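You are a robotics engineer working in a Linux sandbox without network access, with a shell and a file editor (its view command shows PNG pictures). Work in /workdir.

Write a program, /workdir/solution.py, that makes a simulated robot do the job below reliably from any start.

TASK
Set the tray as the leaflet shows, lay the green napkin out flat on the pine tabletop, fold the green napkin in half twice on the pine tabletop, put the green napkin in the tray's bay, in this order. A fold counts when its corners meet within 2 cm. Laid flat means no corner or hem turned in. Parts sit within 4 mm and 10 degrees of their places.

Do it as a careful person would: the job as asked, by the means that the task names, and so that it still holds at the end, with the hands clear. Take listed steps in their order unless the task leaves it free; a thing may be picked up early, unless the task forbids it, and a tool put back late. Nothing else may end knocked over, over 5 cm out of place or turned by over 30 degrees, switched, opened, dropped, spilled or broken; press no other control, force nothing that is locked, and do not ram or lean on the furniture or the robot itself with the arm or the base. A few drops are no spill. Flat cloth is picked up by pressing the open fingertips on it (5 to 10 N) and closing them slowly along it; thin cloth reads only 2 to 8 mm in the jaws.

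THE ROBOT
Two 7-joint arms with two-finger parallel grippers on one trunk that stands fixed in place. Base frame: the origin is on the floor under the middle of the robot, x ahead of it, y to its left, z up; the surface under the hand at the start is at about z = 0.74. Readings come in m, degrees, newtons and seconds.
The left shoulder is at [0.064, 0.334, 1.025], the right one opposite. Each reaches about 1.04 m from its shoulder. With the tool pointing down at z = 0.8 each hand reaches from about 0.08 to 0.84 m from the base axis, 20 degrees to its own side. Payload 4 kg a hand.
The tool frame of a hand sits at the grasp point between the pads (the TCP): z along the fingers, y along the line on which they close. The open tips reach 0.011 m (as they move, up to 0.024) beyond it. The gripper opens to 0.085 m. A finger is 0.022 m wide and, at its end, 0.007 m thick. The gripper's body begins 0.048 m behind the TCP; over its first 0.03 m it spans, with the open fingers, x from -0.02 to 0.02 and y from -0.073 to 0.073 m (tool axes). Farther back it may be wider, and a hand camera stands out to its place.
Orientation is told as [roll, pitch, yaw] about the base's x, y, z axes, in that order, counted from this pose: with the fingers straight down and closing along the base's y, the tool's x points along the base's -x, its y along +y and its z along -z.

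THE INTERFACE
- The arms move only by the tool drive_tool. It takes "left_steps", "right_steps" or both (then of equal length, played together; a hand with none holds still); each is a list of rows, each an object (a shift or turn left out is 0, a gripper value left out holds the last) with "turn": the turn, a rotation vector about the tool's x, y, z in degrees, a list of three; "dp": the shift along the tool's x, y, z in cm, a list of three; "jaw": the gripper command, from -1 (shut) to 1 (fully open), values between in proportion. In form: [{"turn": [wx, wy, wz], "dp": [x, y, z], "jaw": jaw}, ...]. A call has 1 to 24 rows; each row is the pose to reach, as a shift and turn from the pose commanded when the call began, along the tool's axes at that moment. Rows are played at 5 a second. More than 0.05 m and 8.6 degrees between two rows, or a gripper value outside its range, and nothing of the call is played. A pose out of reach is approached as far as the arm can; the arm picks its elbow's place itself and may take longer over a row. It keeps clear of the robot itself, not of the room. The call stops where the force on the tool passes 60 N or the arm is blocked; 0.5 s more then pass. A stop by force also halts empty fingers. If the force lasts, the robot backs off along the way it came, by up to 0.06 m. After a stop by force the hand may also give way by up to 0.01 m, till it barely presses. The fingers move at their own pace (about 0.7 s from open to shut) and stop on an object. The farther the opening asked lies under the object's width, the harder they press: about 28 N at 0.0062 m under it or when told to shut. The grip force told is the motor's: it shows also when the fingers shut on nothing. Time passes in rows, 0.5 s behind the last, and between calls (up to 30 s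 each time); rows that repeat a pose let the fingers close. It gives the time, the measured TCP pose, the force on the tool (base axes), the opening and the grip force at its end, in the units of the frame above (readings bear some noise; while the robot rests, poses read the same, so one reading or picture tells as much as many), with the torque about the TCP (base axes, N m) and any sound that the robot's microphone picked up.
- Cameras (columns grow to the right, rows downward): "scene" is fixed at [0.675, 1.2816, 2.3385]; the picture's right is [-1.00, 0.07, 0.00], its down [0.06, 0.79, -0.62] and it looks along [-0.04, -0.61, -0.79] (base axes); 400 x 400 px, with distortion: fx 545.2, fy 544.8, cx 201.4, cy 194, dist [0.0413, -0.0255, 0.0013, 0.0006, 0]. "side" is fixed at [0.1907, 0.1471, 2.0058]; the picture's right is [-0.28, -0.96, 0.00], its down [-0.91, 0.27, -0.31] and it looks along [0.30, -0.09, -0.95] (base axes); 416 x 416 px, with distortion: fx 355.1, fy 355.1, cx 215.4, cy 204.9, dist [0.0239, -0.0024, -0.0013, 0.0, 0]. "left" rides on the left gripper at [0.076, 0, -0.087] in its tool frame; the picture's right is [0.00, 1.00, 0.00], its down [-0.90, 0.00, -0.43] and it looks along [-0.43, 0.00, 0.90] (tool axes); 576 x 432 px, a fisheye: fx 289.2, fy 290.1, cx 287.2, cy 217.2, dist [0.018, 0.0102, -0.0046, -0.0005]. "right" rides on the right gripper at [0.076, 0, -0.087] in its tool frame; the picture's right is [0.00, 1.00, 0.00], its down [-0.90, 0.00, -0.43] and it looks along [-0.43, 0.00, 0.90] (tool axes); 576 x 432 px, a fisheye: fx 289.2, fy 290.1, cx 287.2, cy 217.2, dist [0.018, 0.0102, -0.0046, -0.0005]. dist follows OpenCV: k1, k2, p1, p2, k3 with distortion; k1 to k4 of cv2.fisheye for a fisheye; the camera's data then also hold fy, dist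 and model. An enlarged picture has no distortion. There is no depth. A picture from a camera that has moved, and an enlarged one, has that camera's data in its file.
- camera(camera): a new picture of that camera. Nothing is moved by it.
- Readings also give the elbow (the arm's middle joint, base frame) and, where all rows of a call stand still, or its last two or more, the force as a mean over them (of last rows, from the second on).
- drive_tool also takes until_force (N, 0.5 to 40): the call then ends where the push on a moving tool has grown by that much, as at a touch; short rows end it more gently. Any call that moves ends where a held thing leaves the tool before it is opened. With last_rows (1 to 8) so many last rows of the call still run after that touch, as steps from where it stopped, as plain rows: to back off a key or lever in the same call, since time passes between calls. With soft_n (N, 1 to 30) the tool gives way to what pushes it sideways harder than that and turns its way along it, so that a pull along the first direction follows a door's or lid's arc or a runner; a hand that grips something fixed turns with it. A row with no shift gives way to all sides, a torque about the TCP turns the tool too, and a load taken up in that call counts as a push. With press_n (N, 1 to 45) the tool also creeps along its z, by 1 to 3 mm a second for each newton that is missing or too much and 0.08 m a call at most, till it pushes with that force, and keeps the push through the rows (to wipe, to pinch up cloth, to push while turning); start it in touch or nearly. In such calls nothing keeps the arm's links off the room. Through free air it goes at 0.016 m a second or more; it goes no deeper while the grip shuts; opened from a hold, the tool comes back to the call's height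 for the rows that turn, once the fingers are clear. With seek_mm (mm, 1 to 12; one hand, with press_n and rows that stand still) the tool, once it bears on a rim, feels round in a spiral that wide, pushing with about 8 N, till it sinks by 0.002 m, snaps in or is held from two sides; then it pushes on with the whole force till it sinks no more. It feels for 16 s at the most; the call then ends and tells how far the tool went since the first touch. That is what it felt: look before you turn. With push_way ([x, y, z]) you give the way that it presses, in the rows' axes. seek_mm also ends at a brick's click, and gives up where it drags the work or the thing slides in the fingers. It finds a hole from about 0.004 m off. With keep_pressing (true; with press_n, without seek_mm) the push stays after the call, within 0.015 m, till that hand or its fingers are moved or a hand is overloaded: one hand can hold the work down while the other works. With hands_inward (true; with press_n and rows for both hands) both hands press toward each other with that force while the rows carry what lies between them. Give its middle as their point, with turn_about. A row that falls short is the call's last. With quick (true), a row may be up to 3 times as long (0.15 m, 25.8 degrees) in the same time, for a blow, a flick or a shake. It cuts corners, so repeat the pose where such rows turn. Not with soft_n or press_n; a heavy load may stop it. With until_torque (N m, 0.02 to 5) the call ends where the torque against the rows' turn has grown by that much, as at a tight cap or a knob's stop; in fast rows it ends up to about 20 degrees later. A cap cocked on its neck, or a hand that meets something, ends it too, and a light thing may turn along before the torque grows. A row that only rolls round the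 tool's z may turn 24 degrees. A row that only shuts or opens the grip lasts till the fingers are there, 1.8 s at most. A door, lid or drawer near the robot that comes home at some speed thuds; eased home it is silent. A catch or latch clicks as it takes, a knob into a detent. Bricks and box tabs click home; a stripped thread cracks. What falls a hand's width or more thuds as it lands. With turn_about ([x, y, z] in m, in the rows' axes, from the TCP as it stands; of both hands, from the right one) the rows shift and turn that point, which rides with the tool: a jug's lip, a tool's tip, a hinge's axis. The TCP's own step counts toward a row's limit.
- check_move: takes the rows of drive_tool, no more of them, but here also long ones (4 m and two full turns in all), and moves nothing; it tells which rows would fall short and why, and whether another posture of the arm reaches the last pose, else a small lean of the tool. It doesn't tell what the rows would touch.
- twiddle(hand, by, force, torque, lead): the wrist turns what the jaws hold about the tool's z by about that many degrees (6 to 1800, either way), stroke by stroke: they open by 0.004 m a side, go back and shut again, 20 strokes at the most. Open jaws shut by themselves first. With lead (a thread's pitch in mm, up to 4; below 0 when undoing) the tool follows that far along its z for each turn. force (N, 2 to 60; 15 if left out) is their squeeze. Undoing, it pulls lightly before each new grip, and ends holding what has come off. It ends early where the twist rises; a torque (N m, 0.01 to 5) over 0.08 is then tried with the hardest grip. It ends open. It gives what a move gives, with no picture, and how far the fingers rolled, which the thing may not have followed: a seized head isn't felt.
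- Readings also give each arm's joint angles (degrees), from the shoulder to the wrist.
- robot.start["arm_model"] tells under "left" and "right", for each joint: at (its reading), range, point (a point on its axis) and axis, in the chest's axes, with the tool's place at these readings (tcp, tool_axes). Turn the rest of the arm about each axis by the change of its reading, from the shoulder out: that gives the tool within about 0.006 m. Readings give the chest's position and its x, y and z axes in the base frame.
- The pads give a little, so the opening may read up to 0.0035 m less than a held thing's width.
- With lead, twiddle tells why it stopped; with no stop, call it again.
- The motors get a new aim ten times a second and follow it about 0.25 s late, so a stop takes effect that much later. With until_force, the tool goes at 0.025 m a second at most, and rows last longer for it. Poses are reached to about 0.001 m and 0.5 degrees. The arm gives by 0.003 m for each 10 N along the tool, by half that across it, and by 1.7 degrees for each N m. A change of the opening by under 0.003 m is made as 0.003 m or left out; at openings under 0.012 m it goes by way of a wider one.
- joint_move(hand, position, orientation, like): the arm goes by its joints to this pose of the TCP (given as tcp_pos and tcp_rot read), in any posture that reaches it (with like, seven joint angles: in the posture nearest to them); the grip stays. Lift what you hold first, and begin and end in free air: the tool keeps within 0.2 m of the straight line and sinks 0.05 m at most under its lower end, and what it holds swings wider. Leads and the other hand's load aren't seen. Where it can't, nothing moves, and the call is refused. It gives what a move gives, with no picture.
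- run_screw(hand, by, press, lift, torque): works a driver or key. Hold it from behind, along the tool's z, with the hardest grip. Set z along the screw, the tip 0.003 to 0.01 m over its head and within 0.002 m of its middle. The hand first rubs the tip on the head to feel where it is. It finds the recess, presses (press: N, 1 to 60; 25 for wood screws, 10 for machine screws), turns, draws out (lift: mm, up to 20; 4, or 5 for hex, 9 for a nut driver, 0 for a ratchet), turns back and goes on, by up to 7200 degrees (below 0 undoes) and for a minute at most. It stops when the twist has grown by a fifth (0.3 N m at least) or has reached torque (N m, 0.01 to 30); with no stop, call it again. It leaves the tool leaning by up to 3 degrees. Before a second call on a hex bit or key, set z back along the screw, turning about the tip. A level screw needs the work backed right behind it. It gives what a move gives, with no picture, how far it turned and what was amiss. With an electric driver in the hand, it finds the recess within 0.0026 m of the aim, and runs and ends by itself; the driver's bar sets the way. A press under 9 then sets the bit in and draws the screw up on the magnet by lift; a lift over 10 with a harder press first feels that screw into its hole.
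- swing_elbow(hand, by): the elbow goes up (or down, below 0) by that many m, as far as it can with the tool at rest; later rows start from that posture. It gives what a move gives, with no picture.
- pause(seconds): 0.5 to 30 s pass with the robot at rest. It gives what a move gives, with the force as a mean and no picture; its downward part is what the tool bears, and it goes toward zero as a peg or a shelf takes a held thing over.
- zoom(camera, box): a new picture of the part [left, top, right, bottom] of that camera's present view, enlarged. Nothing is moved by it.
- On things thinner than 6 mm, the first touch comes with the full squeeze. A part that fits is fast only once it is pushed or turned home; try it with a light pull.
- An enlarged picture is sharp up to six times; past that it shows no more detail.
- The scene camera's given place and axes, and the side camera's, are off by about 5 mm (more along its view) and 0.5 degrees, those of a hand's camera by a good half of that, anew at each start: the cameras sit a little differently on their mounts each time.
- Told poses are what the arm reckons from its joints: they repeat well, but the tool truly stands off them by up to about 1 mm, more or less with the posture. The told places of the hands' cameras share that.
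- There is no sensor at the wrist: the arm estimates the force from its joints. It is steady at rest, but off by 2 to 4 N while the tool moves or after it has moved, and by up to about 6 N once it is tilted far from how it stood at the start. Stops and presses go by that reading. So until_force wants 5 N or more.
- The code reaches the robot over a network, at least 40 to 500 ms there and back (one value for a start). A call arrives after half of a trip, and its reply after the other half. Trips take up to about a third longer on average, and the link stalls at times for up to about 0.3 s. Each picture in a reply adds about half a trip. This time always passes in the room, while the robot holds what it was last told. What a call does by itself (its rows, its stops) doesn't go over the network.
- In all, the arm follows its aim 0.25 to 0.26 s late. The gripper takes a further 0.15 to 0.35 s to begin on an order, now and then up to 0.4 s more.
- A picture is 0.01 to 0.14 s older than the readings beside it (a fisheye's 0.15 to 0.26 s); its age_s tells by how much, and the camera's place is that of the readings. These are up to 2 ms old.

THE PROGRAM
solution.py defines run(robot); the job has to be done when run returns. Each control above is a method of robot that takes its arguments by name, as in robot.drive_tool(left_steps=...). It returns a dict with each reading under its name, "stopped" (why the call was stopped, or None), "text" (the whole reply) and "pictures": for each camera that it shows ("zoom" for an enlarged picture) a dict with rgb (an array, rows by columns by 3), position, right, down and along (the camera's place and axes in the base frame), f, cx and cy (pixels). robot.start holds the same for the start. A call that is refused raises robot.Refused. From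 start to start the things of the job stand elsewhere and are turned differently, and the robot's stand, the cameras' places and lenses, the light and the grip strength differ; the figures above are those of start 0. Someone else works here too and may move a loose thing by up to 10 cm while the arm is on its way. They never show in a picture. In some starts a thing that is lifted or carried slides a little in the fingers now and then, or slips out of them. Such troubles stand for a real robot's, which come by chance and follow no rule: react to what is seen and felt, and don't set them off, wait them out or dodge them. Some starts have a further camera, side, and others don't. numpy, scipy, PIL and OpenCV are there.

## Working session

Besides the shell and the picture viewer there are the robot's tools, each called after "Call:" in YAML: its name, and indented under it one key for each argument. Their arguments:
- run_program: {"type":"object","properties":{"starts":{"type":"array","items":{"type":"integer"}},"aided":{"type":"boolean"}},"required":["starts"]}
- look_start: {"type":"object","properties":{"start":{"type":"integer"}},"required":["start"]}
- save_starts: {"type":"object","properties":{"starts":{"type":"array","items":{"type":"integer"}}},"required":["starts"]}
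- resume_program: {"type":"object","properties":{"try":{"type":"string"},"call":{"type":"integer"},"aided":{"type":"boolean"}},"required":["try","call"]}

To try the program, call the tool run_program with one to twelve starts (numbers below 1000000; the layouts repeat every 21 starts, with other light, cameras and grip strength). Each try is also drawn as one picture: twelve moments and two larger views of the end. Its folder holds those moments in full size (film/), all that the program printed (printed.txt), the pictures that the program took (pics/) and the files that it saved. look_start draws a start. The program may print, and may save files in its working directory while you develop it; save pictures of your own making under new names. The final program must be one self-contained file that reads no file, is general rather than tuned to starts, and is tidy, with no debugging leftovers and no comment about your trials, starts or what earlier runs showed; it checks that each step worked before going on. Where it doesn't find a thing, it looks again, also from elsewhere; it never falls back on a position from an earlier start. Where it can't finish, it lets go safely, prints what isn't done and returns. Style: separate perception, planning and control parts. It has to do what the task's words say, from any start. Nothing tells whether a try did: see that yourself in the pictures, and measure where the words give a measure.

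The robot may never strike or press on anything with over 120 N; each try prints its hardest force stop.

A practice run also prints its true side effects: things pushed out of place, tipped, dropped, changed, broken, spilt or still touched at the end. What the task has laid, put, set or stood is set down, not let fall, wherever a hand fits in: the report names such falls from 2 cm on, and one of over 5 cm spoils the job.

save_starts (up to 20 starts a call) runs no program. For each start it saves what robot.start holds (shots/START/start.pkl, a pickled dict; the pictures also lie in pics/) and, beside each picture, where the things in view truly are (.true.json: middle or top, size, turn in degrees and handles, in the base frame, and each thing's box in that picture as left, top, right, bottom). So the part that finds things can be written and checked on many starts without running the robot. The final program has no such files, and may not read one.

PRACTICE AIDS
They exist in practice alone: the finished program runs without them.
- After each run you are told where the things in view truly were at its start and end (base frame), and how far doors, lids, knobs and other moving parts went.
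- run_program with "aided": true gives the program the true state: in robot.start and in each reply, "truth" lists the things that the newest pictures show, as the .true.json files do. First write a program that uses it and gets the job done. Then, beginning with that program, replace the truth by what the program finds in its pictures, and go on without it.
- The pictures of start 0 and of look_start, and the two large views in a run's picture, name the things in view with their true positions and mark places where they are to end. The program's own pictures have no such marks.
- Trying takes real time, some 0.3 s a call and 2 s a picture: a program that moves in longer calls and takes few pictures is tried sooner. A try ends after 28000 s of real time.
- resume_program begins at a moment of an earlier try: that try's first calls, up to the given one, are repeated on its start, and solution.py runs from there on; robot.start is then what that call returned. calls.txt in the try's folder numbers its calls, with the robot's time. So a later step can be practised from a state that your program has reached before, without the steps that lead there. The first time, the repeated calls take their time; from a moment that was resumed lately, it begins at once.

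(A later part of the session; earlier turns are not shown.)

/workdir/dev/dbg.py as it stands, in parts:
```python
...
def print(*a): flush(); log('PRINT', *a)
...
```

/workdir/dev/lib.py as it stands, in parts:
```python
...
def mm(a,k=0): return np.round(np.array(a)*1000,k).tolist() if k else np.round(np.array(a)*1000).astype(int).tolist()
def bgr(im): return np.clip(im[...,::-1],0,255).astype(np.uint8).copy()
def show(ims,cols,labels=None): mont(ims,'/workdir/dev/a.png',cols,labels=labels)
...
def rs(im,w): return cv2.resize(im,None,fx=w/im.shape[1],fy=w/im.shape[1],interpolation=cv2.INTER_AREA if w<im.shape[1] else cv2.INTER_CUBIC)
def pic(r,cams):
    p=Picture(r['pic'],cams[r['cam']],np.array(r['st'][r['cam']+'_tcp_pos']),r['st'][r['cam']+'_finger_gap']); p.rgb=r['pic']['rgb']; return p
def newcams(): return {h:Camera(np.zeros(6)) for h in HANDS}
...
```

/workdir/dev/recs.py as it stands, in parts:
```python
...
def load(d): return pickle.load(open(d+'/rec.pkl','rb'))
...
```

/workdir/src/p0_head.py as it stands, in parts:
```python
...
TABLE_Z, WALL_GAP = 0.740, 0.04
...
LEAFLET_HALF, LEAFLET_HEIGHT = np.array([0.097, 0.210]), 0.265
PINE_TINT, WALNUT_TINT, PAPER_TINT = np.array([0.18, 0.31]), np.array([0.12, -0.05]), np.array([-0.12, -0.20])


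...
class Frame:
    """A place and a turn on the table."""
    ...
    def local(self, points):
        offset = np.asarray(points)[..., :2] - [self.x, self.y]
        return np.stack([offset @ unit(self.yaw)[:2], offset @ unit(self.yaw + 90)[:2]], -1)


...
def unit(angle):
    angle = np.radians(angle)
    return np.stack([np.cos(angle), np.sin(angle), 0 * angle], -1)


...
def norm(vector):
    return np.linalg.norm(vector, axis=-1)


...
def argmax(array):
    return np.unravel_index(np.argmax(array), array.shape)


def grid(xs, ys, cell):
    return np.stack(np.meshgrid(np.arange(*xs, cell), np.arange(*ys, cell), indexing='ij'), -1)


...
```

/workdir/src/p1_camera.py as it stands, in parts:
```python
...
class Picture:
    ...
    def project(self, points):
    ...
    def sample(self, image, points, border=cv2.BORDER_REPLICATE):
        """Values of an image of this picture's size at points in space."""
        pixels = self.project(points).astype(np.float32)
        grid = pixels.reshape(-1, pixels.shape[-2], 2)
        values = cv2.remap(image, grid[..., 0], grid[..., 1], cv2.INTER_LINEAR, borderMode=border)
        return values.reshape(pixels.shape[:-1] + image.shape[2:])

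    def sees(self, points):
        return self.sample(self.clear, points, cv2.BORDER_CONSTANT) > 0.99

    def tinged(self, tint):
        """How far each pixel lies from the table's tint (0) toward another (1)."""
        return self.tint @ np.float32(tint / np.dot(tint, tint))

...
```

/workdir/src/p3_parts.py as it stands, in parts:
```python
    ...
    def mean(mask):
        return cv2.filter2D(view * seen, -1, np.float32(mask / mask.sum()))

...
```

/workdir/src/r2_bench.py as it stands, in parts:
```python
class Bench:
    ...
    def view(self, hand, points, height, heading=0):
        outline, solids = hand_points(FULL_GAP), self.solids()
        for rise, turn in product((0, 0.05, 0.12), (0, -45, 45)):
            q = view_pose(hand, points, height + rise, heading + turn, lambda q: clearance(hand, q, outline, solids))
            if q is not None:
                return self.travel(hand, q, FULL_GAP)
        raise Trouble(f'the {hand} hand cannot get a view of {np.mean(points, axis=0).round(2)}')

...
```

Call:
run_program:
  starts: [212,213,221]
  aided: true

```text
start 212: the program ran to its end; ended at 453 s after 234 calls; force stops 0; side effects: none; picture: runs/031_start212/film.png
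truly, at the start (base frame, m): copper cup middle [0.647, -0.184, 0.76], turned 45.0 degrees; copper cup middle [0.679, -0.368, 0.76], turned 62.0 degrees; salt shaker middle [0.57, -0.277, 0.769], turned -19.0 degrees; pepper shaker middle [0.683, -0.275, 0.769], turned 87.0 degrees; mini white pumpkin middle [0.494, -0.308, 0.76], turned -145.0 degrees; mini orange pumpkin middle [0.513, -0.183, 0.761], turned -105.0 degrees; thanks card middle [0.868, -0.248, 0.776], turned -101.0 degrees; votive candle middle [0.728, -0.221, 0.774], turned -90.0 degrees; votive candle middle [0.491, -0.39, 0.774], turned -114.0 degrees; green napkin middle [0.645, 0.318, 0.74], its own corners [[0.477, 0.512, 0.741], [0.455, 0.16, 0.741], [0.805, 0.132, 0.741], [0.827, 0.484, 0.741]], 100% lying open; pine tabletop top [0.74, 0.15, 0.74], turned -90.0 degrees; tray's bay top [0.584, -0.02, 0.748], turned -90.0 degrees; guest tray middle [0.645, -0.02, 0.753], turned -90.0 degrees
truly, at the end (base frame, m): copper cup middle [0.783, 0.054, 0.776], turned 5.0 degrees; copper cup middle [0.783, -0.094, 0.776], turned 66.0 degrees; salt shaker middle [0.724, 0.061, 0.785], turned -29.0 degrees; pepper shaker middle [0.725, -0.1, 0.785], turned 87.0 degrees; mini white pumpkin middle [0.725, 0.008, 0.776], turned -91.0 degrees; mini orange pumpkin middle [0.725, -0.048, 0.777], turned -89.0 degrees; thanks card middle [0.787, -0.02, 0.786], turned -90.0 degrees; votive candle middle [0.784, -0.094, 0.794], turned -89.0 degrees; votive candle middle [0.784, 0.054, 0.794], turned -29.0 degrees; green napkin middle [0.645, 0.318, 0.74], its own corners [[0.477, 0.512, 0.741], [0.455, 0.16, 0.741], [0.805, 0.132, 0.741], [0.827, 0.484, 0.741]], 100% lying open; pine tabletop top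 [0.74, 0.15, 0.74], turned -90.0 degrees; tray's bay top [0.584, -0.02, 0.748], turned -90.0 degrees; guest tray middle [0.645, -0.02, 0.753], turned -90.0 degrees; card block middle [0.869, -0.248, 0.748], turned -101.0 degrees; tray leaflet middle [0.949, 0.1, 0.873], turned -90.0 degrees

start 213: the program ran to its end; ended at 158 s after 77 calls; force stops 0; side effects: none; picture: runs/031_start213/film.png
truly, at the start (base frame, m): copper cup middle [0.64, -0.374, 0.76], turned 73.0 degrees; copper cup middle [0.725, -0.388, 0.76], turned -166.0 degrees; salt shaker middle [0.552, -0.313, 0.769], turned 109.0 degrees; pepper shaker middle [0.511, -0.373, 0.769], turned -161.0 degrees; mini white pumpkin middle [0.642, -0.237, 0.76], turned 88.0 degrees; mini orange pumpkin middle [0.547, -0.222, 0.761], turned -93.0 degrees; thanks card middle [0.737, -0.262, 0.776], turned -110.0 degrees; votive candle middle [0.476, -0.278, 0.774], turned -119.0 degrees; votive candle middle [0.967, -0.247, 0.774], turned -9.0 degrees; green napkin middle [0.589, 0.268, 0.74], its own corners [[0.392, 0.416, 0.713], [0.443, 0.069, 0.741], [0.789, 0.125, 0.741], [0.726, 0.473, 0.741]], 100% lying open; pine tabletop top [0.74, 0.1, 0.74], turned -90.0 degrees; tray's bay top [0.584, -0.07, 0.748], turned -90.0 degrees; card block middle [0.737, -0.262, 0.748], turned -110.0 degrees; guest tray middle [0.645, -0.07, 0.753], turned -90.0 degrees
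truly, at the end (base frame, m): copper cup middle [0.762, -0.05, 0.786], turned 72.0 degrees; copper cup middle [0.784, 0.004, 0.776], turned -166.0 degrees; salt shaker middle [0.552, -0.313, 0.769], turned 109.0 degrees; pepper shaker middle [0.511, -0.373, 0.769], turned -161.0 degrees; mini white pumpkin middle [0.642, -0.237, 0.76], turned 88.0 degrees; mini orange pumpkin middle [0.547, -0.222, 0.761], turned -93.0 degrees; thanks card middle [0.737, -0.262, 0.776], turned -110.0 degrees; votive candle middle [0.476, -0.278, 0.774], turned -119.0 degrees; votive candle middle [0.967, -0.247, 0.774], turned -9.0 degrees; green napkin middle [0.589, 0.268, 0.74], its own corners [[0.392, 0.416, 0.713], [0.443, 0.069, 0.741], [0.789, 0.125, 0.741], [0.726, 0.473, 0.741]], 100% lying open; pine tabletop top [0.74, 0.1, 0.74], turned -90.0 degrees; tray's bay top [0.584, -0.07, 0.748], turned -90.0 degrees; guest tray middle [0.645, -0.07, 0.753], turned -90.0 degrees; tray leaflet middle [0.943, 0.053, 0.873], turned -89.0 degrees; card block middle [0.737, -0.262, 0.748], turned -110.0 degrees

start 221: the program ran to its end; ended at 402 s after 206 calls; force stops 0; side effects: none; picture: runs/031_start221/film.png
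truly, at the start (base frame, m): copper cup middle [0.535, -0.532, 0.76], turned -39.0 degrees; copper cup middle [0.641, -0.358, 0.76], turned -1.0 degrees; salt shaker middle [0.421, -0.343, 0.769], turned -52.0 degrees; pepper shaker middle [0.4, -0.451, 0.769], turned -128.0 degrees; mini white pumpkin middle [0.751, -0.452, 0.76], turned 46.0 degrees; mini orange pumpkin middle [0.506, -0.343, 0.761], turned -93.0 degrees; thanks card middle [0.841, -0.331, 0.776], turned -127.0 degrees; votive candle middle [0.58, -0.35, 0.774], turned -103.0 degrees; votive candle middle [0.644, -0.45, 0.774], turned 24.0 degrees; green napkin middle [0.579, 0.159, 0.74], its own corners [[0.397, 0.34, 0.741], [0.402, -0.013, 0.741], [0.752, -0.015, 0.741], [0.748, 0.338, 0.741]], 100% lying open; pine tabletop top [0.69, 0.0, 0.74], turned -90.0 degrees; tray's bay top [0.534, -0.17, 0.748], turned -90.0 degrees; guest tray middle [0.595, -0.17, 0.753], turned -90.0 degrees
truly, at the end (base frame, m): copper cup middle [0.733, -0.096, 0.776], turned -38.0 degrees; copper cup middle [0.733, -0.244, 0.776], turned -1.0 degrees; salt shaker middle [0.675, -0.09, 0.785], turned -52.0 degrees; pepper shaker middle [0.675, -0.251, 0.785], turned -128.0 degrees; mini white pumpkin middle [0.675, -0.143, 0.776], turned -89.0 degrees; mini orange pumpkin middle [0.675, -0.197, 0.777], turned -91.0 degrees; thanks card middle [0.737, -0.17, 0.786], turned -90.0 degrees; votive candle middle [0.734, -0.097, 0.794], turned -102.0 degrees; votive candle middle [0.733, -0.244, 0.794], turned 24.0 degrees; green napkin middle [0.579, 0.159, 0.74], its own corners [[0.397, 0.34, 0.741], [0.402, -0.013, 0.741], [0.752, -0.015, 0.741], [0.748, 0.338, 0.741]], 100% lying open; pine tabletop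 top [0.69, 0.0, 0.74], turned -90.0 degrees; tray's bay top [0.534, -0.17, 0.748], turned -90.0 degrees; guest tray middle [0.595, -0.17, 0.753], turned -90.0 degrees; card block middle [0.841, -0.332, 0.748], turned -127.0 degrees; tray leaflet middle [0.899, -0.05, 0.873], turned -90.0 degrees
```

```bash
cd /workdir; cut -c1-260 runs/031_start213/log.txt; grep -E "FAIL|stop|PRINT|end|REF|MOVED" runs/031_start212/log.txt runs/031_start221/log.txt | cut -c1-300
```

```text
start 213 tray [644, -70] 0.1 leaf [199, -89] edges [-226, -430] [-1, 2, 0, -4, 0, -3] [2, 2, -6, -5, -6, -4]
  stop 36  stopped in row 13 (right hand): the held thing left the tool; the comm
E38 coppcup k7 search votic10,coppc10,coppc9,whitp8,thanc10,oranp8,pepps10,salts10,votic10 look 1.0 [-2, -1, 0] g30/-20/0 pre 0.9 [-1, -1] gap 0.0448  FAIL t85 n38
coppcup k12 look 0.96 [-3, 0, 0] g20/-20/0 pre 0.92 [-1, -1] gap 0.0455  T [-0.7, -1.7] 0.4 aim [-0.4, 0.1] 0.0 0.71 [-3, -1, 0] z7.0 T [0.2, 0.9] 0.0 seen 1.0 [1, 0] 0 set [-3, -1, 0] OK t118 n57
coppcup k16
PRINT Stopped because no copper cup was found standing on the table. Not done: setting the tray.
end t 158.2 cpu 20 elbow y -0.4309
runs/031_start212/log.txt:end t 452.6 cpu 32 elbow y -0.4389
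runs/031_start221/log.txt:end t 401.0 cpu 24 elbow y -0.5041
```

```bash
cd /workdir; ls -d runs/02[0-6]*; cat dev/c2.py | head -60; cat dev/mont.py
```

```text
runs/020_start12
runs/020_start2
runs/020_start31
runs/020_start50
runs/020_start70
runs/020_start84
runs/021_start12
runs/021_start2
runs/021_start21
runs/021_start31
runs/021_start49
runs/021_start50
runs/022_start12
runs/022_start2
runs/022_start29
runs/022_start31
runs/022_start42
runs/022_start49
runs/023_start12
runs/023_start2
runs/023_start29
runs/023_start31
runs/023_start42
runs/023_start56
runs/024_start12
runs/024_start2
runs/024_start29
runs/024_start31
runs/024_start35
runs/024_start42
runs/025_start12
runs/025_start23
runs/025_start29
runs/025_start31
runs/025_start35
runs/025_start42
runs/025_start50
runs/025_start54
runs/025_start63
runs/025_start77
runs/026_start10
runs/026_start14
runs/026_start2
runs/026_start23
runs/026_start33
runs/026_start35
runs/026_start42
runs/026_start44
runs/026_start52
runs/026_start63
runs/026_start65
runs/026_start75
TZ = 0.741
def pair(mid, a, half, z, tilts, gap=0, roll=0, inward=False):
    """a: direction from right hand to left; tilts lean the wrists outward; roll leans both toward direction a+90"""
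    m = np.r_[mid[:2], z]; u = unit(a); v = unit(a+90)*roll
    return {'left': tip(m+u*half, a, u*tilts[0]+v, gap), 'right': tip(m-u*half, a if inward else a-180, -u*tilts[1]+v, gap)}
def lifted(G, z): return {h: q+dz(z) for h, q in G.items()}
def touch(c, G, gap): c.moves([lifted(G, 0.05), lifted(G, 0.002)], gap=gap)
def pinch(c, G, gap, press=8, step=0.0032):
    touch(c, G, gap)
    js = [gap]*3+list(np.arange(gap-step, 0.008, -step))+[0]*4
    for k in range(5):
        c.play({h: [c.q[h]]*len(js[:24]) for h in G}, js[:24], press_n=press)
        if c.last['stopped']:
            now = max(c.last[h+'_finger_gap'] for h in G); js = [j for j in js if j < now-0.002] or [0]*3
        else: js = js[24:]
        if not js: break
def gaps(c): return [(c.last[h+'_finger_gap'], c.last[h+'_grasp_force']) for h in SH]
def laypath(f, start, u, H, S, z0, zend):
    return [f(start+u*S*k, zend+(z0+H-zend)*(1-k**1.25)) for k in np.linspace(0, 1, 9)]
def frame(C):
    good = [i for i in range(4) if abs(C[i][2]-0.741) < 0.004]
    M = np.array([[-1, 1], [-1, -1], [1, -1], [1, 1]])*0.176
    a = (M[good, 0]+1j*M[good, 1]); b = C[good, 0]+1j*C[good, 1]
    r = np.vdot(a-a.mean(), b-b.mean()); r /= abs(r); m = b.mean()-r*a.mean()
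    return np.array([m.real, m.imag, 0.741]), np.degrees(np.angle(r))+90
def release(c, G, u, gap=0.03):
    c.moves({h: c.q[h] for h in G}, gap=gap); c.moves({h: [c.q[h]+np.r_[u*0.015+[0, 0, 0.02], 0, 0, 0], c.q[h]+np.r_[u*0.02+[0, 0, 0.12], 0, 0, 0]] for h in G}, step=0.03)
def corners(robot): return np.array(thing(robot.camera(camera='scene'), 'green napkin')['own_corners'])
def spread(C): return mm(max(np.linalg.norm(a-b) for a in C for b in C))
def ang(d): return np.degrees(np.arctan2(d[1], d[0]))
def grab(c, G, g, tag, press=10):
    pinch(c, G, g, press, 0.006); gs = [[x[0] for x in gaps(c)]]
    for j in range(5):
        wide = [h for h in G if c.last[h+'_finger_gap'] > 0.0048]
        if not wide: break
        if j == 0: c.play({h: [c.q[h]]*3 for h in wide}, 0)
        elif j % 2: c.play({h: [c.q[h]+dz(0.006)]*4+[c.q[h]]*3 for h in wide}, [0, 0.018, 0.018, 0, 0, 0, 0])
        else: c.play({h: [c.q[h]]*6 for h in wide}, [0.024]*2+[0]*4)
        gs.append([x[0] for x in gaps(c)])
    c.up(G, 0.02, step=0.007); gs.append([x[0] for x in gaps(c)]); log(tag, mm(np.array(gs)*10))
def trayc(r):
    o = thing(r, 'guest tray')
    return np.array(o['centre']) if o else np.array(thing(r, "tray's bay").get('top', thing(r, "tray's bay").get('centre')))+[0.061, 0, 0.005]
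def rolls(c): return [round(float(np.degrees(np.arcsin(rpy(c.last[h+'_tcp_rot'])[2, 1]))), 1) for h in SH]
def drag(c, G, ways, g=0.06, press=6):
    c.moves([lifted(G, 0.05), lifted(G, 0.002)], gap=g)
    c.play({h: [c.q[h]]*3 for h in G}, press_n=press)
    for E in ways:
        for h in E: E[h][2] = c.q[h][2]
    c.moves(ways, step=0.018, press_n=press); c.up(G, 0.05)
import sys, cv2, numpy as np, os
def mont(paths, out, cols, scale=1.0, labels=None):
    ims=[]
    for i,p in enumerate(paths):
        im=cv2.imread(p) if isinstance(p,str) else p
        if im is None: im=np.zeros((400,400,3),np.uint8)
        im=cv2.resize(im,None,fx=scale,fy=scale,interpolation=cv2.INTER_CUBIC if scale>1 else cv2.INTER_AREA)
        cv2.putText(im,str(labels[i] if labels else i),(5,20),0,0.6,(0,255,255),2)
        ims.append(im)
    h=max(i.shape[0] for i in ims); w=max(i.shape[1] for i in ims)
    rows=(len(ims)+cols-1)//cols
    o=np.zeros((rows*h,cols*w,3),np.uint8)
    for k,im in enumerate(ims):
        o[k//cols*h:k//cols*h+im.shape[0],k%cols*w:k%cols*w+im.shape[1]]=im
    cv2.imwrite(out,o)
```

```bash
cd /workdir; cat > dev/t10.py <<'E'
from lib import *
d=sys.argv[1]; R=pickle.load(open(f'/workdir/runs/{d}/rec.pkl','rb'))
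tags=sys.argv[2].split(',') if len(sys.argv)>2 else None
R=[r for r in R if not tags or r[0] in tags]
show([rs(bgr(r[2]['rgb']),400) for r in R],4,[r[0]+' '+r[1] for r in R])
E
python dev/t10.py $(ls runs | grep ^026 | head -1) flat0,flat1,edge1,near1,fold1,twist1,edge2,near2,fold2,edge3,bay
```

```text
(no output)
```

View /workdir/dev/a.png

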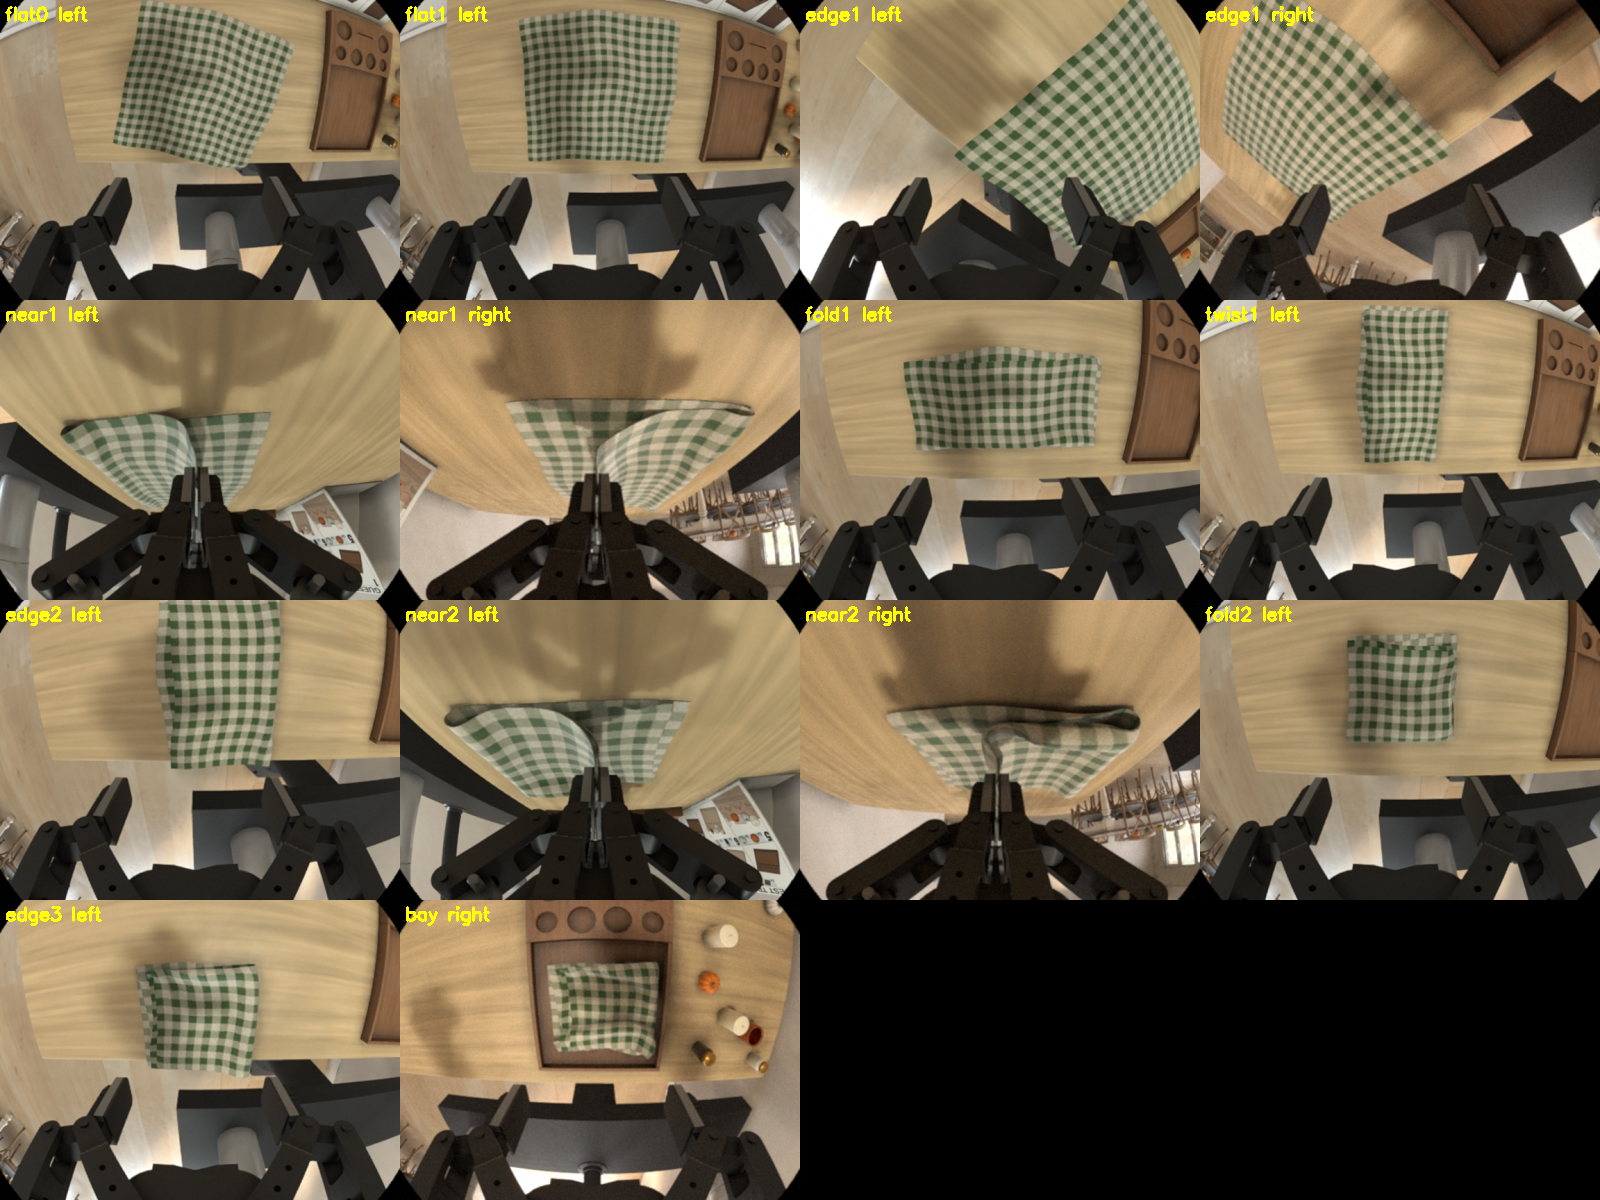

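```bash
cd /workdir; for d in runs/026_*; do echo "$(grep -h '^start' $d/log.txt | cut -c1-50) | $(grep -ho 'ERR1.*' $d/log.txt) $(grep -ho 'ERR2.*' $d/log.txt) | $(grep -h '^edge3' $d/log.txt | awk '{print $NF}') $(grep -h '^hang3' $d/log.txt | awk '{print $2}') | $(grep -h '^END' $d/log.txt)"; done; grep -h -E "^(edge|near|down|twisted)" runs/026_start10/log.txt runs/026_start2/log.txt | cut -c1-220; sed -n 1,60p dev/b2.py | grep -n -E "def (P|ori|tip|tipz|dz|up|moves)" -A4 | head -40
```

```text
start 10 xe 0.28 0.022 0.02 50 0.04 | ERR1 [-3, -2, -1] [2, -10, -3] ERR2 16 | 18 14 | END [[-80, 66, 7], [-82, 60, 3], [-84, 74, -1], [-81, 46, 6]] 29 0.789
start 14 xe 0.38 0.022 0.02 50 0.04 | ERR1 [-2, -3, -1] [-3, -9, -2] ERR2 13 | 14 10 | END [[-74, 72, -2], [-76, 64, -3], [-85, 72, -3], [-65, 62, -1]] 22 0.782
start 2 xe 0.43 0.022 0.02 50 0.04 | ERR1 [-8, 3, 0] [2, -5, -1] ERR2 10 | 10 9 | END [[-82, 68, 2], [-79, 56, 1], [-80, 61, -3], [-70, 61, 17]] 22 0.778
start 23 xe 0.43 0.022 0.036 50 0.05 | ERR1 [-4, -6, -1] [-1, -12, -3] ERR2 17 | 18 23 | END [[-76, 83, 15], [-71, 78, 13], [-70, 91, 15], [-75, 68, 11]] 24 0.779
start 33 xe 0.28 0.022 0.036 50 0.05 | ERR1 [-5, -5, -1] [-4, -18, -2] ERR2 18 | 18 17 | END [[-81, 74, 3], [-71, 65, -1], [-81, 80, 1], [-64, 61, 1]] 25 0.803
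start 35 xe 0.38 0.022 0.036 50 0.05 | ERR1 [-7, -6, 0] [2, -9, -2] ERR2 14 | 15 11 | END [[-66, 95, 5], [-92, 80, 0], [-91, 95, -4], [-67, 79, 5]] 30 0.778
start 42 xe 0.33 0.026 0.036 57 0.055 | ERR1 [-3, -5, -1] [-1, -14, -4] ERR2 16 | 17 14 | END [[-87, 85, -2], [-86, 75, -1], [-93, 83, -4], [-81, 73, 3]] 17 0.778
start 44 xe 0.43 0.026 0.036 57 0.055 | ERR1 [-7, 5, -1] [-2, -4, -3] ERR2 9 | 10 12 | END [[-79, 79, -2], [-78, 82, -3], [-76, 89, -4], [-68, 79, 0]] 13 0.777
start 52 xe 0.28 0.026 0.036 57 0.055 | ERR1 [-3, -2, 0] [-3, -11, -3] ERR2 14 | 16 10 | END [[-88, 83, 8], [-89, 77, 3], [-95, 84, -2], [-79, 70, 9]] 24 0.782
start 63 xe 0.33 0.03 0.038 50 0.065 | ERR1 [-2, -1, -1] [6, -21, -9] ERR2 22 | 22 15 | END [[-82, 96, 4], [-80, 83, 2], [-90, 92, -3], [-79, 83, 4]] 16 0.786
start 65 xe 0.43 0.03 0.038 50 0.065 | ERR1 [-3, 2, 0] [6, -19, -8] ERR2 26 | 25 20 | END [[-82, 96, 10], [-84, 76, 15], [-85, 80, 10], [-64, 88, 6]] 25 0.772
start 75 xe 0.28 0.03 0.038 50 0.065 | ERR1 [-3, -2, -1] [8, -21, -7] ERR2 23 | 23 33 | END [[-81, 92, 12], [-74, 75, 5], [-92, 88, -4], [-72, 75, 6]] 26 0.796
edge [[-20, 216, 0], [-21, -136, -1], [329, -142, 0], [326, 212, 0]]
near [[173, 212, 54], [173, -133, 58], [239, -145, 0], [230, 207, 0]] [-2.5, 2.0]
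down [-6, -6, 8] [-7, 7, 12] shift [13, -9] [17, 6] low [[0, -1], [3, -1]] ERR1 [-3, -2, -1] [2, -10, -3]
twisted [[29, 170, 1], [373, 156, 3], [383, 158, 0], [30, 167, 0]]
edge [[-23, 167, 0], [321, 172, 3], [331, 174, 0], [-21, 164, -1]]
near [[173, 158, 58], [227, 170, 3], [242, 169, 0], [173, 155, 56]] [-3.0, 1.7]
down [[-8, -8, 13], [-8, -11, 11]] free [[240, 170, 2], [232, 170, 1], [245, 169, 0], [230, 165, 3]] shift [20, -4] [10, -9] low [[5, 0], [3, 0]] ERR2 16
edge3 90 [[-24, 172, 0], [-24, 163, -1], [-22, 177, -3], [-20, 160, 3]] 18
edge [[-21, 217, 0], [-19, -137, -1], [331, -139, 0], [325, 215, 0]]
near [[172, 215, 55], [172, -137, 56], [233, -144, 0], [231, 210, 0]] [-1.4, 2.5]
down [-6, -5, 11] [-6, 4, 11] shift [20, -12] [13, 5] low [[0, -1], [1, 1]] ERR1 [-8, 3, 0] [2, -5, -1]
twisted [[31, 100, 0], [375, 89, 2], [380, 91, 0], [28, 91, 0]]
edge [[-21, 99, 0], [323, 99, 2], [328, 101, 0], [-24, 90, -1]]
near [[172, 94, 58], [229, 96, 2], [236, 98, 0], [172, 84, 58]] [-1.7, 4.4]
down [[-9, -1, 14], [-10, -11, 14]] free [[240, 105, 2], [232, 100, 1], [238, 103, 0], [239, 95, 3]] shift [21, 3] [20, -7] low [[3, 4], [2, 5]] ERR2 10
edge3 90 [[-29, 99, 1], [-24, 92, 0], [-26, 98, -2], [-19, 98, 2]] 10
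11:def ori(a):
12-    """a = heading of the camera's side, lean of the wrist toward x and y"""
13-    return (Rot.from_rotvec([-a[2], a[1], 0], degrees=True)*Rot.from_euler('z', a[0], degrees=True)).as_matrix() @ DOWN
14-def unori(R, near):
15-    w = -R[:, 2]; h = np.hypot(w[0], w[1]); lean = w[:2]/max(h, 1e-9)*np.degrees(np.arctan2(h, w[2]))
--
18:def P(p, head=0, lean=(0, 0)): return np.r_[p, head, lean[:2]].astype(float)
19:def tipz(gap): return np.interp(gap, [0, 0.02, 0.035, 0.05, 0.07, 0.085], [0.0245, 0.024, 0.0228, 0.0207, 0.016, 0.011])
20:def tip(p, head, lean=(0, 0), gap=0):
21-    q = P(p, head, lean); R = ori(q[3:]); q[:3] -= R[:, 2]*tipz(gap); q[2] += 0.009*abs(R[2, 0])+0.005*abs(R[2, 1]); return q
22-def reach(h, q): return np.linalg.norm(q[:3]-0.3095*ori(q[3:])[:, 2]-SH[h])
23-def jawof(gap): return float(np.clip(gap/0.085*2-1, -1, 1))
24:def dz(z): return np.array([0, 0, z, 0, 0, 0])
25-class Ctl:
26-    def __init__(s, robot):
27-        s.r = robot; s.last = robot.start; s.q = {h: P([0, 0, 0]) for h in SH}
28-        s.sync('left'); s.sync('right')
```

```bash
cd /workdir; cat >> dev/lib.py <<'E'
def oldrecs(d):
    R=pickle.load(open(f'/workdir/runs/{d}/rec.pkl','rb')); C=newcams(); out=[]
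    for tag,cam,pc,cor,st in sorted(R,key=lambda r:r[0][:4] not in ('flat','bay')):
        p=pic(dict(pic=pc,cam=cam,st=st),C); p.tag=tag; p.cam=cam; p.truth=cor; p.st=st; out.append(p)
    return out
E
cat > dev/t10.py <<'E'
from lib import *
ims=[]
for d,tags in (('026_start10',['flat0left','near1right']),('026_start2',['edge1left','near2left']),('026_start63',['edge2left','bayright'])):
    for p in oldrecs(d):
        if p.tag+p.cam in tags:
            g=lambda a:cv2.cvtColor(np.clip(a*255,0,255).astype(np.uint8),8)
            ims+=[rs(x,330) for x in (bgr(p.rgb),g(0.25-p.tint[...,0]/.5),g(.5-p.tint[...,1]/.5))]
            print(d,p.tag,p.camera.table_tint)
show(ims,6)
E
python dev/t10.py
```

```text
026_start10 flat0 [0.1464 0.298 ]
026_start10 near1 [0.1981 0.3482]
026_start2 edge1 [0.1505 0.3122]
026_start2 near2 [0.1505 0.3122]
026_start63 bay [0.167  0.3198]
026_start63 edge2 [0.1541 0.284 ]
```

View /workdir/dev/a.png

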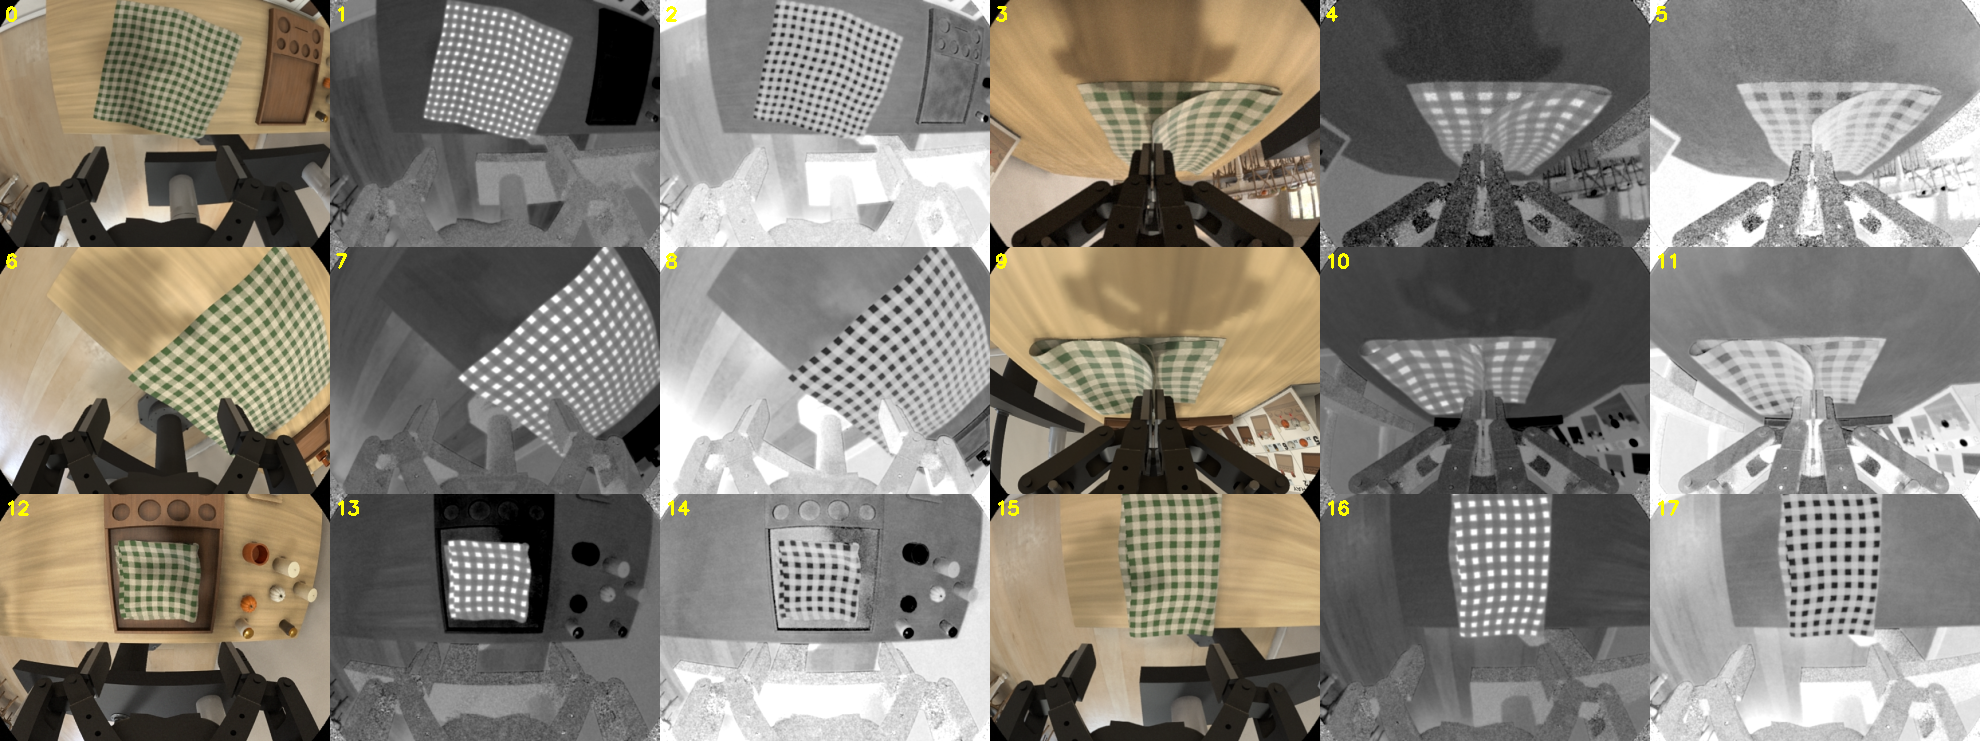

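```bash
cd /workdir; sed -n 25,85p dev/b2.py | cut -c1-220
```

```text
class Ctl:
    def __init__(s, robot):
        s.r = robot; s.last = robot.start; s.q = {h: P([0, 0, 0]) for h in SH}
        s.sync('left'); s.sync('right')
    def meas(s, h): return np.r_[s.last[h+'_tcp_pos'], unori(rpy(s.last[h+'_tcp_rot']), s.q[h][3])]
    def sync(s, h): s.q[h] = s.meas(h)
    def home(s, hands=('left', 'right')):
        for h in hands:
            s.last = s.r.joint_move(hand=h, position=[0.47, SH[h][1]*0.9, 1.03], orientation=[0, 0, 180], like=[0, 20, 0, 85, 0, 75, 0])
            s.q[h][3] = 0; s.sync(h)
    def play(s, paths, jaws=None, **kw):
        n = len(next(iter(paths.values()))); s.ok = True
        for a in range(0, n, 24):
            args = {}
            for h, path in paths.items():
                rows = []; R = ori(s.q[h][3:])
                for k, q in enumerate(path[a:a+24]):
                    row = dict(dp=list(100*R.T@(q[:3]-s.q[h][:3])), turn=list(Rot.from_matrix(R.T@ori(q[3:])).as_rotvec(degrees=True)))
                    if jaws is not None: row['jaw'] = jawof(jaws if np.isscalar(jaws) else jaws[a+k])
                    rows.append(row)
                args[h+'_steps'] = rows
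            s.last = s.r.drive_tool(**args, **kw)
            for h, path in paths.items():
                s.q[h] = path[a:a+24][-1].copy(); m = s.meas(h); bad = np.linalg.norm((m-s.q[h])[:3]) > 0.010
                if s.last['stopped'] or kw.get('press_n') or bad:
                    if not kw and 'held thing' not in (s.last['stopped'] or '') and np.linalg.norm((m-s.q[h])[:3]) > 0.015: log('short', h, s.q[h].round(3), m.round(3), round(reach(h, m), 3), (s.last['stopped'] or '')[:1
                    s.sync(h)
                elif a+24 >= n: s.q[h] += 0.5*(m-s.q[h])
            if not s.ok: raise RuntimeError('short')
            if s.last["stopped"]: break
        return s.last
    def path(s, goals, step=0.04, hold=1):
        ways = {h: np.array([s.q[h]]+(list(g) if np.ndim(g) == 2 else [g])) for h, g in goals.items()}
        cost = np.max([np.maximum(np.linalg.norm(np.diff(w[:, :3], axis=0), axis=1)/step, np.linalg.norm(np.diff(w[:, 3:], axis=0), axis=1)/8) for w in ways.values()], axis=0)+1e-6
        S = np.r_[0, np.cumsum(cost)]; n = int(np.ceil(S[-1]))
        v = np.minimum(1, np.minimum(np.arange(1, n+3), np.arange(n+2, 0, -1))/2) if n > 2 else np.ones(n)
        t = np.r_[np.cumsum(v)/v.sum()*S[-1], [S[-1]]*hold]
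        return {h: np.array([np.interp(t, S, w[:, i]) for i in range(6)]).T for h, w in ways.items()}
    def moves(s, goals, gap=None, step=0.04, hold=0, **kw):
        if isinstance(goals, list): goals = {h: [g[h] for g in goals] for h in goals[0]}
        s.play(s.path(goals, step, hold), gap, **kw)
        if 'held thing' in (s.last['stopped'] or '') and all(s.last[h+'_finger_gap'] > 0.02 for h in goals):
            s.play(s.path({h: g[-1] if np.ndim(g) == 2 else g for h, g in goals.items()}, step, hold), gap, **kw)
        return s.last
    def move(s, h, q, **kw): return s.moves({h: q}, **kw)
    def up(s, hands, z, **kw): return s.moves({h: s.q[h]+dz(z) for h in hands}, **kw)
    def state(s, tag=''):
        r = s.last
        log(tag, 't', r['time'], *[f"{h[0]}: z {r[h+'_tcp_pos'][2]} F {r[h+'_force'][2]} gap {r[h+'_finger_gap']}" for h in SH], (r['stopped'] or '')[:50])
    def zoom(s, cam, Pt, half_m):
        if cam in SH:
            R = rpy(s.last[cam+'_tcp_rot']); pos = np.array(s.last[cam+'_tcp_pos']) + R@CAM
            ax = R @ np.array([[0, 1, 0], [-0.9026, 0, -0.4304], [-0.4304, 0, 0.9026]]).T
        else:
            pic = s.r.start['pictures'][cam] if cam in s.r.start.get('pictures', {}) else None
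            if pic is None: s.pic0 = pic = getattr(s, 'pic0', None) or s.r.camera(camera=cam)['pictures'][cam]
            pos = pic['position']; ax = np.c_[pic['right'], pic['down'], pic['along']]
        x, y, z = (np.array(Pt)-pos) @ ax; d = np.linalg.norm([x, y, z])
        if cam in SH:
            k = 289*np.arctan2(np.hypot(x, y), z)/np.hypot(x, y); u, v, f, W, H = 287+k*x, 217+k*y, 289, 576, 432
        else: f = pic['f']; u, v = pic['cx']+f*x/z, pic['cy']+f*y/z; H, W = pic['rgb'].shape[:2]
```

```bash
cd /workdir; cat > src/p4_napkin.py <<'E'


@dataclass(frozen=True, eq=False)
class Sheet:
    """The napkin as it lies: a rectangle, the points seen on its outline, and how much of the rectangle it fills."""
    frame: Frame
    half: np.ndarray
    outline: np.ndarray
    filled: float

    @property
    def middle(self):
        return self.frame.point((0, 0), TABLE_Z)

    def point(self, ahead, left):
        """A point given in shares of the half sides."""
        return self.frame.point(self.half * [ahead, left], TABLE_Z)

    def corner(self, ahead, left):
        """A corner, where the last stretches of its two sides meet."""
        inward = self.half - self.frame.local(self.outline) * [ahead, left]
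        ends = [inward[(abs(inward[:, k]) < 0.015) & (abs(inward[:, 1 - k] - 0.04) < 0.03), k] for k in (0, 1)]
        return self.frame.point((self.half - [np.percentile(end, 20) if len(end) > 20 else 0 for end in ends]) * [ahead, left], TABLE_Z)

    def ragged(self):
        """How far the outline strays from the rectangle, as it does at a corner or hem that is turned in."""
        return abs((abs(self.frame.local(self.outline)) - self.half).max(1)).max()


def napkin_cover(picture, cells, cell, near_edge):
    """Which cells the napkin covers and which are in view. Its green checks tell it from everything else, and its
    cream ones from the tabletop."""
    seen = picture.sees(cells)
    green = picture.sample(picture.tint @ GREENNESS, cells) * seen
    pale = picture.sample(picture.tinged(CREAM_TINT), cells) * seen
    checks = ndimage.binary_opening(green > 0.17, iterations=2)
    close_by = ndimage.distance_transform_edt(~checks) * cell < 1.6 * CHECK_SIDE
    cover = ndimage.binary_opening(close_by & ((green > 0.06) | ((pale > 0.5) & (cells[..., 0] > near_edge + 0.004))), iterations=2)
    patches, count = ndimage.label(cv2.morphologyEx(np.uint8(cover), cv2.MORPH_CLOSE, np.ones((3, 3))))
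    sizes = np.bincount(patches[checks], minlength=count + 1)
    sizes[0] = 0
    return ndimage.binary_fill_holes((patches == sizes.argmax()) & (patches > 0)), seen


def find_napkin(picture, centre, half, near_edge, yaw=0.0):
    """The napkin, where it lies within a level square and is turned by about yaw; or None."""
    cell = 0.001
    cells = Frame(*centre[:2], 0).point(grid((-half, half), (-half, half), cell), centre[2])
    cover, seen = napkin_cover(picture, cells, cell, near_edge)
    if cover.sum() * cell ** 2 < 0.004:
        return None
    rim = cover & ~ndimage.binary_erosion(cover)
    outline = cells[rim & ndimage.binary_erosion(seen, iterations=5)][:, :2]
    if len(outline) < 100:
        return None

    def sides(turn):
        """For each side of a rectangle so turned, its distance from the centre and how many points lie on it."""
        reaches = (outline - centre[:2]) @ unit(turn + np.r_[0:360:90])[:, :2].T
        bins = np.arange(-1.5 * half, 1.5 * half, cell)
        counts = ndimage.gaussian_filter1d(np.array([np.histogram(reach, bins)[0] for reach in reaches.T], float), 2)
        counts *= bins[1:] > reaches.max(0)[:, None] - 0.04
        return bins[counts.argmax(1)] + cell, counts.max(1)

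    turn = max(yaw + np.r_[-45:45:1.5], key=lambda turn: sides(turn)[1].sum())
    turn = max(turn + np.r_[-1.5:1.6:0.25], key=lambda turn: sides(turn)[1].sum())
    reach = sides(turn)[0]
    frame = Frame(*Frame(*centre[:2], turn).point((reach[:2] - reach[2:]) / 2, 0)[:2], turn)
    size = reach[:2] + reach[2:]
    return Sheet(frame, size / 2, outline, cover.sum() * cell ** 2 / max(size.prod(), 1e-4))
E
python - <<'E'
import re
p='/workdir/src/p0_head.py'; s=open(p).read()
s=s.replace("PINE_TINT, WALNUT_TINT, PAPER_TINT = np.array([0.18, 0.31]), np.array([0.12, -0.05]), np.array([-0.12, -0.20])\n",
"NAPKIN_SIDE, CHECK_SIDE, NAPKIN_Z = 0.352, 0.016, TABLE_Z + 0.001\nPINE_TINT, WALNUT_TINT, PAPER_TINT = np.array([0.18, 0.31]), np.array([0.12, -0.05]), np.array([-0.12, -0.20])\nCREAM_TINT, GREENNESS = np.array([-0.10, -0.10]), np.float32([-1.0, 0.5])\n")
open(p,'w').write(s)
E
cat > dev/t11.py <<'E'
from lib import *
import time
TX={0:.545,1:.595,2:.645,3:.645,5:.645,18:.645,4:.545,9:.545,20:.545,6:.595,11:.595,8:.595,10:.495,12:.495,14:.595,16:.495}
ims=[];lab=[]
for d in sys.argv[1].split(','):
    ne=TX.get(int(d.split('start')[1])%21,.545)-.225
    for p in oldrecs(d):
        if p.tag[:-1] not in sys.argv[2].split(',') and p.tag not in sys.argv[2].split(','): continue
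        C=p.truth; near=p.tag.startswith('near')
        if near: k={('near1','left'):[3],('near1','right'):[2],('near2','left'):[1,2]}.get((p.tag,p.cam))
        if near and not k: continue
        ctr=np.r_[C[k].mean(0)[:2],.741] if near else np.r_[ne+.2,C[:,1].mean(),.741]
        t=time.time(); s=find_napkin(p,ctr,.09 if near else .34,ne); t=time.time()-t
        if s is None: print(d,p.tag,'none'); continue
        cs=[s.corner(a,l) for a,l in ((-1,1),(-1,-1),(1,-1),(1,1))]
        im=cv2.resize(bgr(p.rgb),None,fx=1,fy=1)
        for u in p.project(np.c_[s.outline,np.full(len(s.outline),.741)]): cv2.circle(im,tuple(np.round(u).astype(int).tolist()),0,(0,0,255))
        for u in p.project(np.array(cs)): cv2.circle(im,tuple(np.round(u).astype(int).tolist()),3,(255,0,0))
        ims.append(rs(im,480)); lab.append(d+p.tag)
        err=[mm((min(cs,key=lambda c:norm((c-x)[:2]))-x)[:2]) for x in (C[k] if near else C)]
        print(d,p.tag,p.cam[0],'yaw',round(s.frame.yaw,1),mm(2*s.half),round(s.filled,3),mm(s.ragged()),err,round(t,2))
show(ims[:16],4,lab)
E
python dev/t11.py 025_start29 flat,edge,near,fold,twist
```

```text
025_start29 flat0 l yaw -27.0 [351, 348] 0.976 38 [[4, 3], [-28, 5], [1, -15], [13, -6]] 0.4
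025_start29 flat1 l yaw -0.2 [342, 348] 1.018 10 [[3, 3], [-1, 4], [3, 0], [5, 2]] 0.35
025_start29 edge1 l yaw 0.5 [346, 352] 0.831 15 [[0, 2], [6, -8], [7, 0], [1, 2]] 0.34
025_start29 edge1 r yaw -1.5 [351, 351] 0.908 23 [[10, 2], [1, 4], [9, -1], [12, 5]] 0.35
025_start29 near1 l yaw 1.2 [73, 47] 2.026 40 [[-2, 2]] 0.03
025_start29 near1 r yaw -3.2 [50, 45] 3.754 39 [[4, 0]] 0.04
025_start29 fold1 l yaw -1.5 [177, 350] 1.018 9 [[-2, 5], [11, -12], [1, 1], [4, 3]] 0.34
025_start29 twist1 l yaw -0.8 [348, 175] 1.028 17 [[0, 4], [15, 16], [2, 6], [1, 11]] 0.35
025_start29 edge2 l yaw 1.2 [233, 176] 1.182 39 [[0, 1], [-102, 20], [-114, 9], [1, 8]] 0.32
025_start29 near2 l yaw 2.0 [80, 54] 1.983 38 [[13, 12], [0, 1]] 0.04
025_start29 fold2 l yaw 2.5 [182, 178] 1.023 10 [[9, 7], [15, 19], [2, 8], [14, 15]] 0.32
025_start29 edge3 l yaw 0.5 [173, 181] 1.013 19 [[4, 12], [-8, 19], [-1, 6], [-5, 17]] 0.32
```

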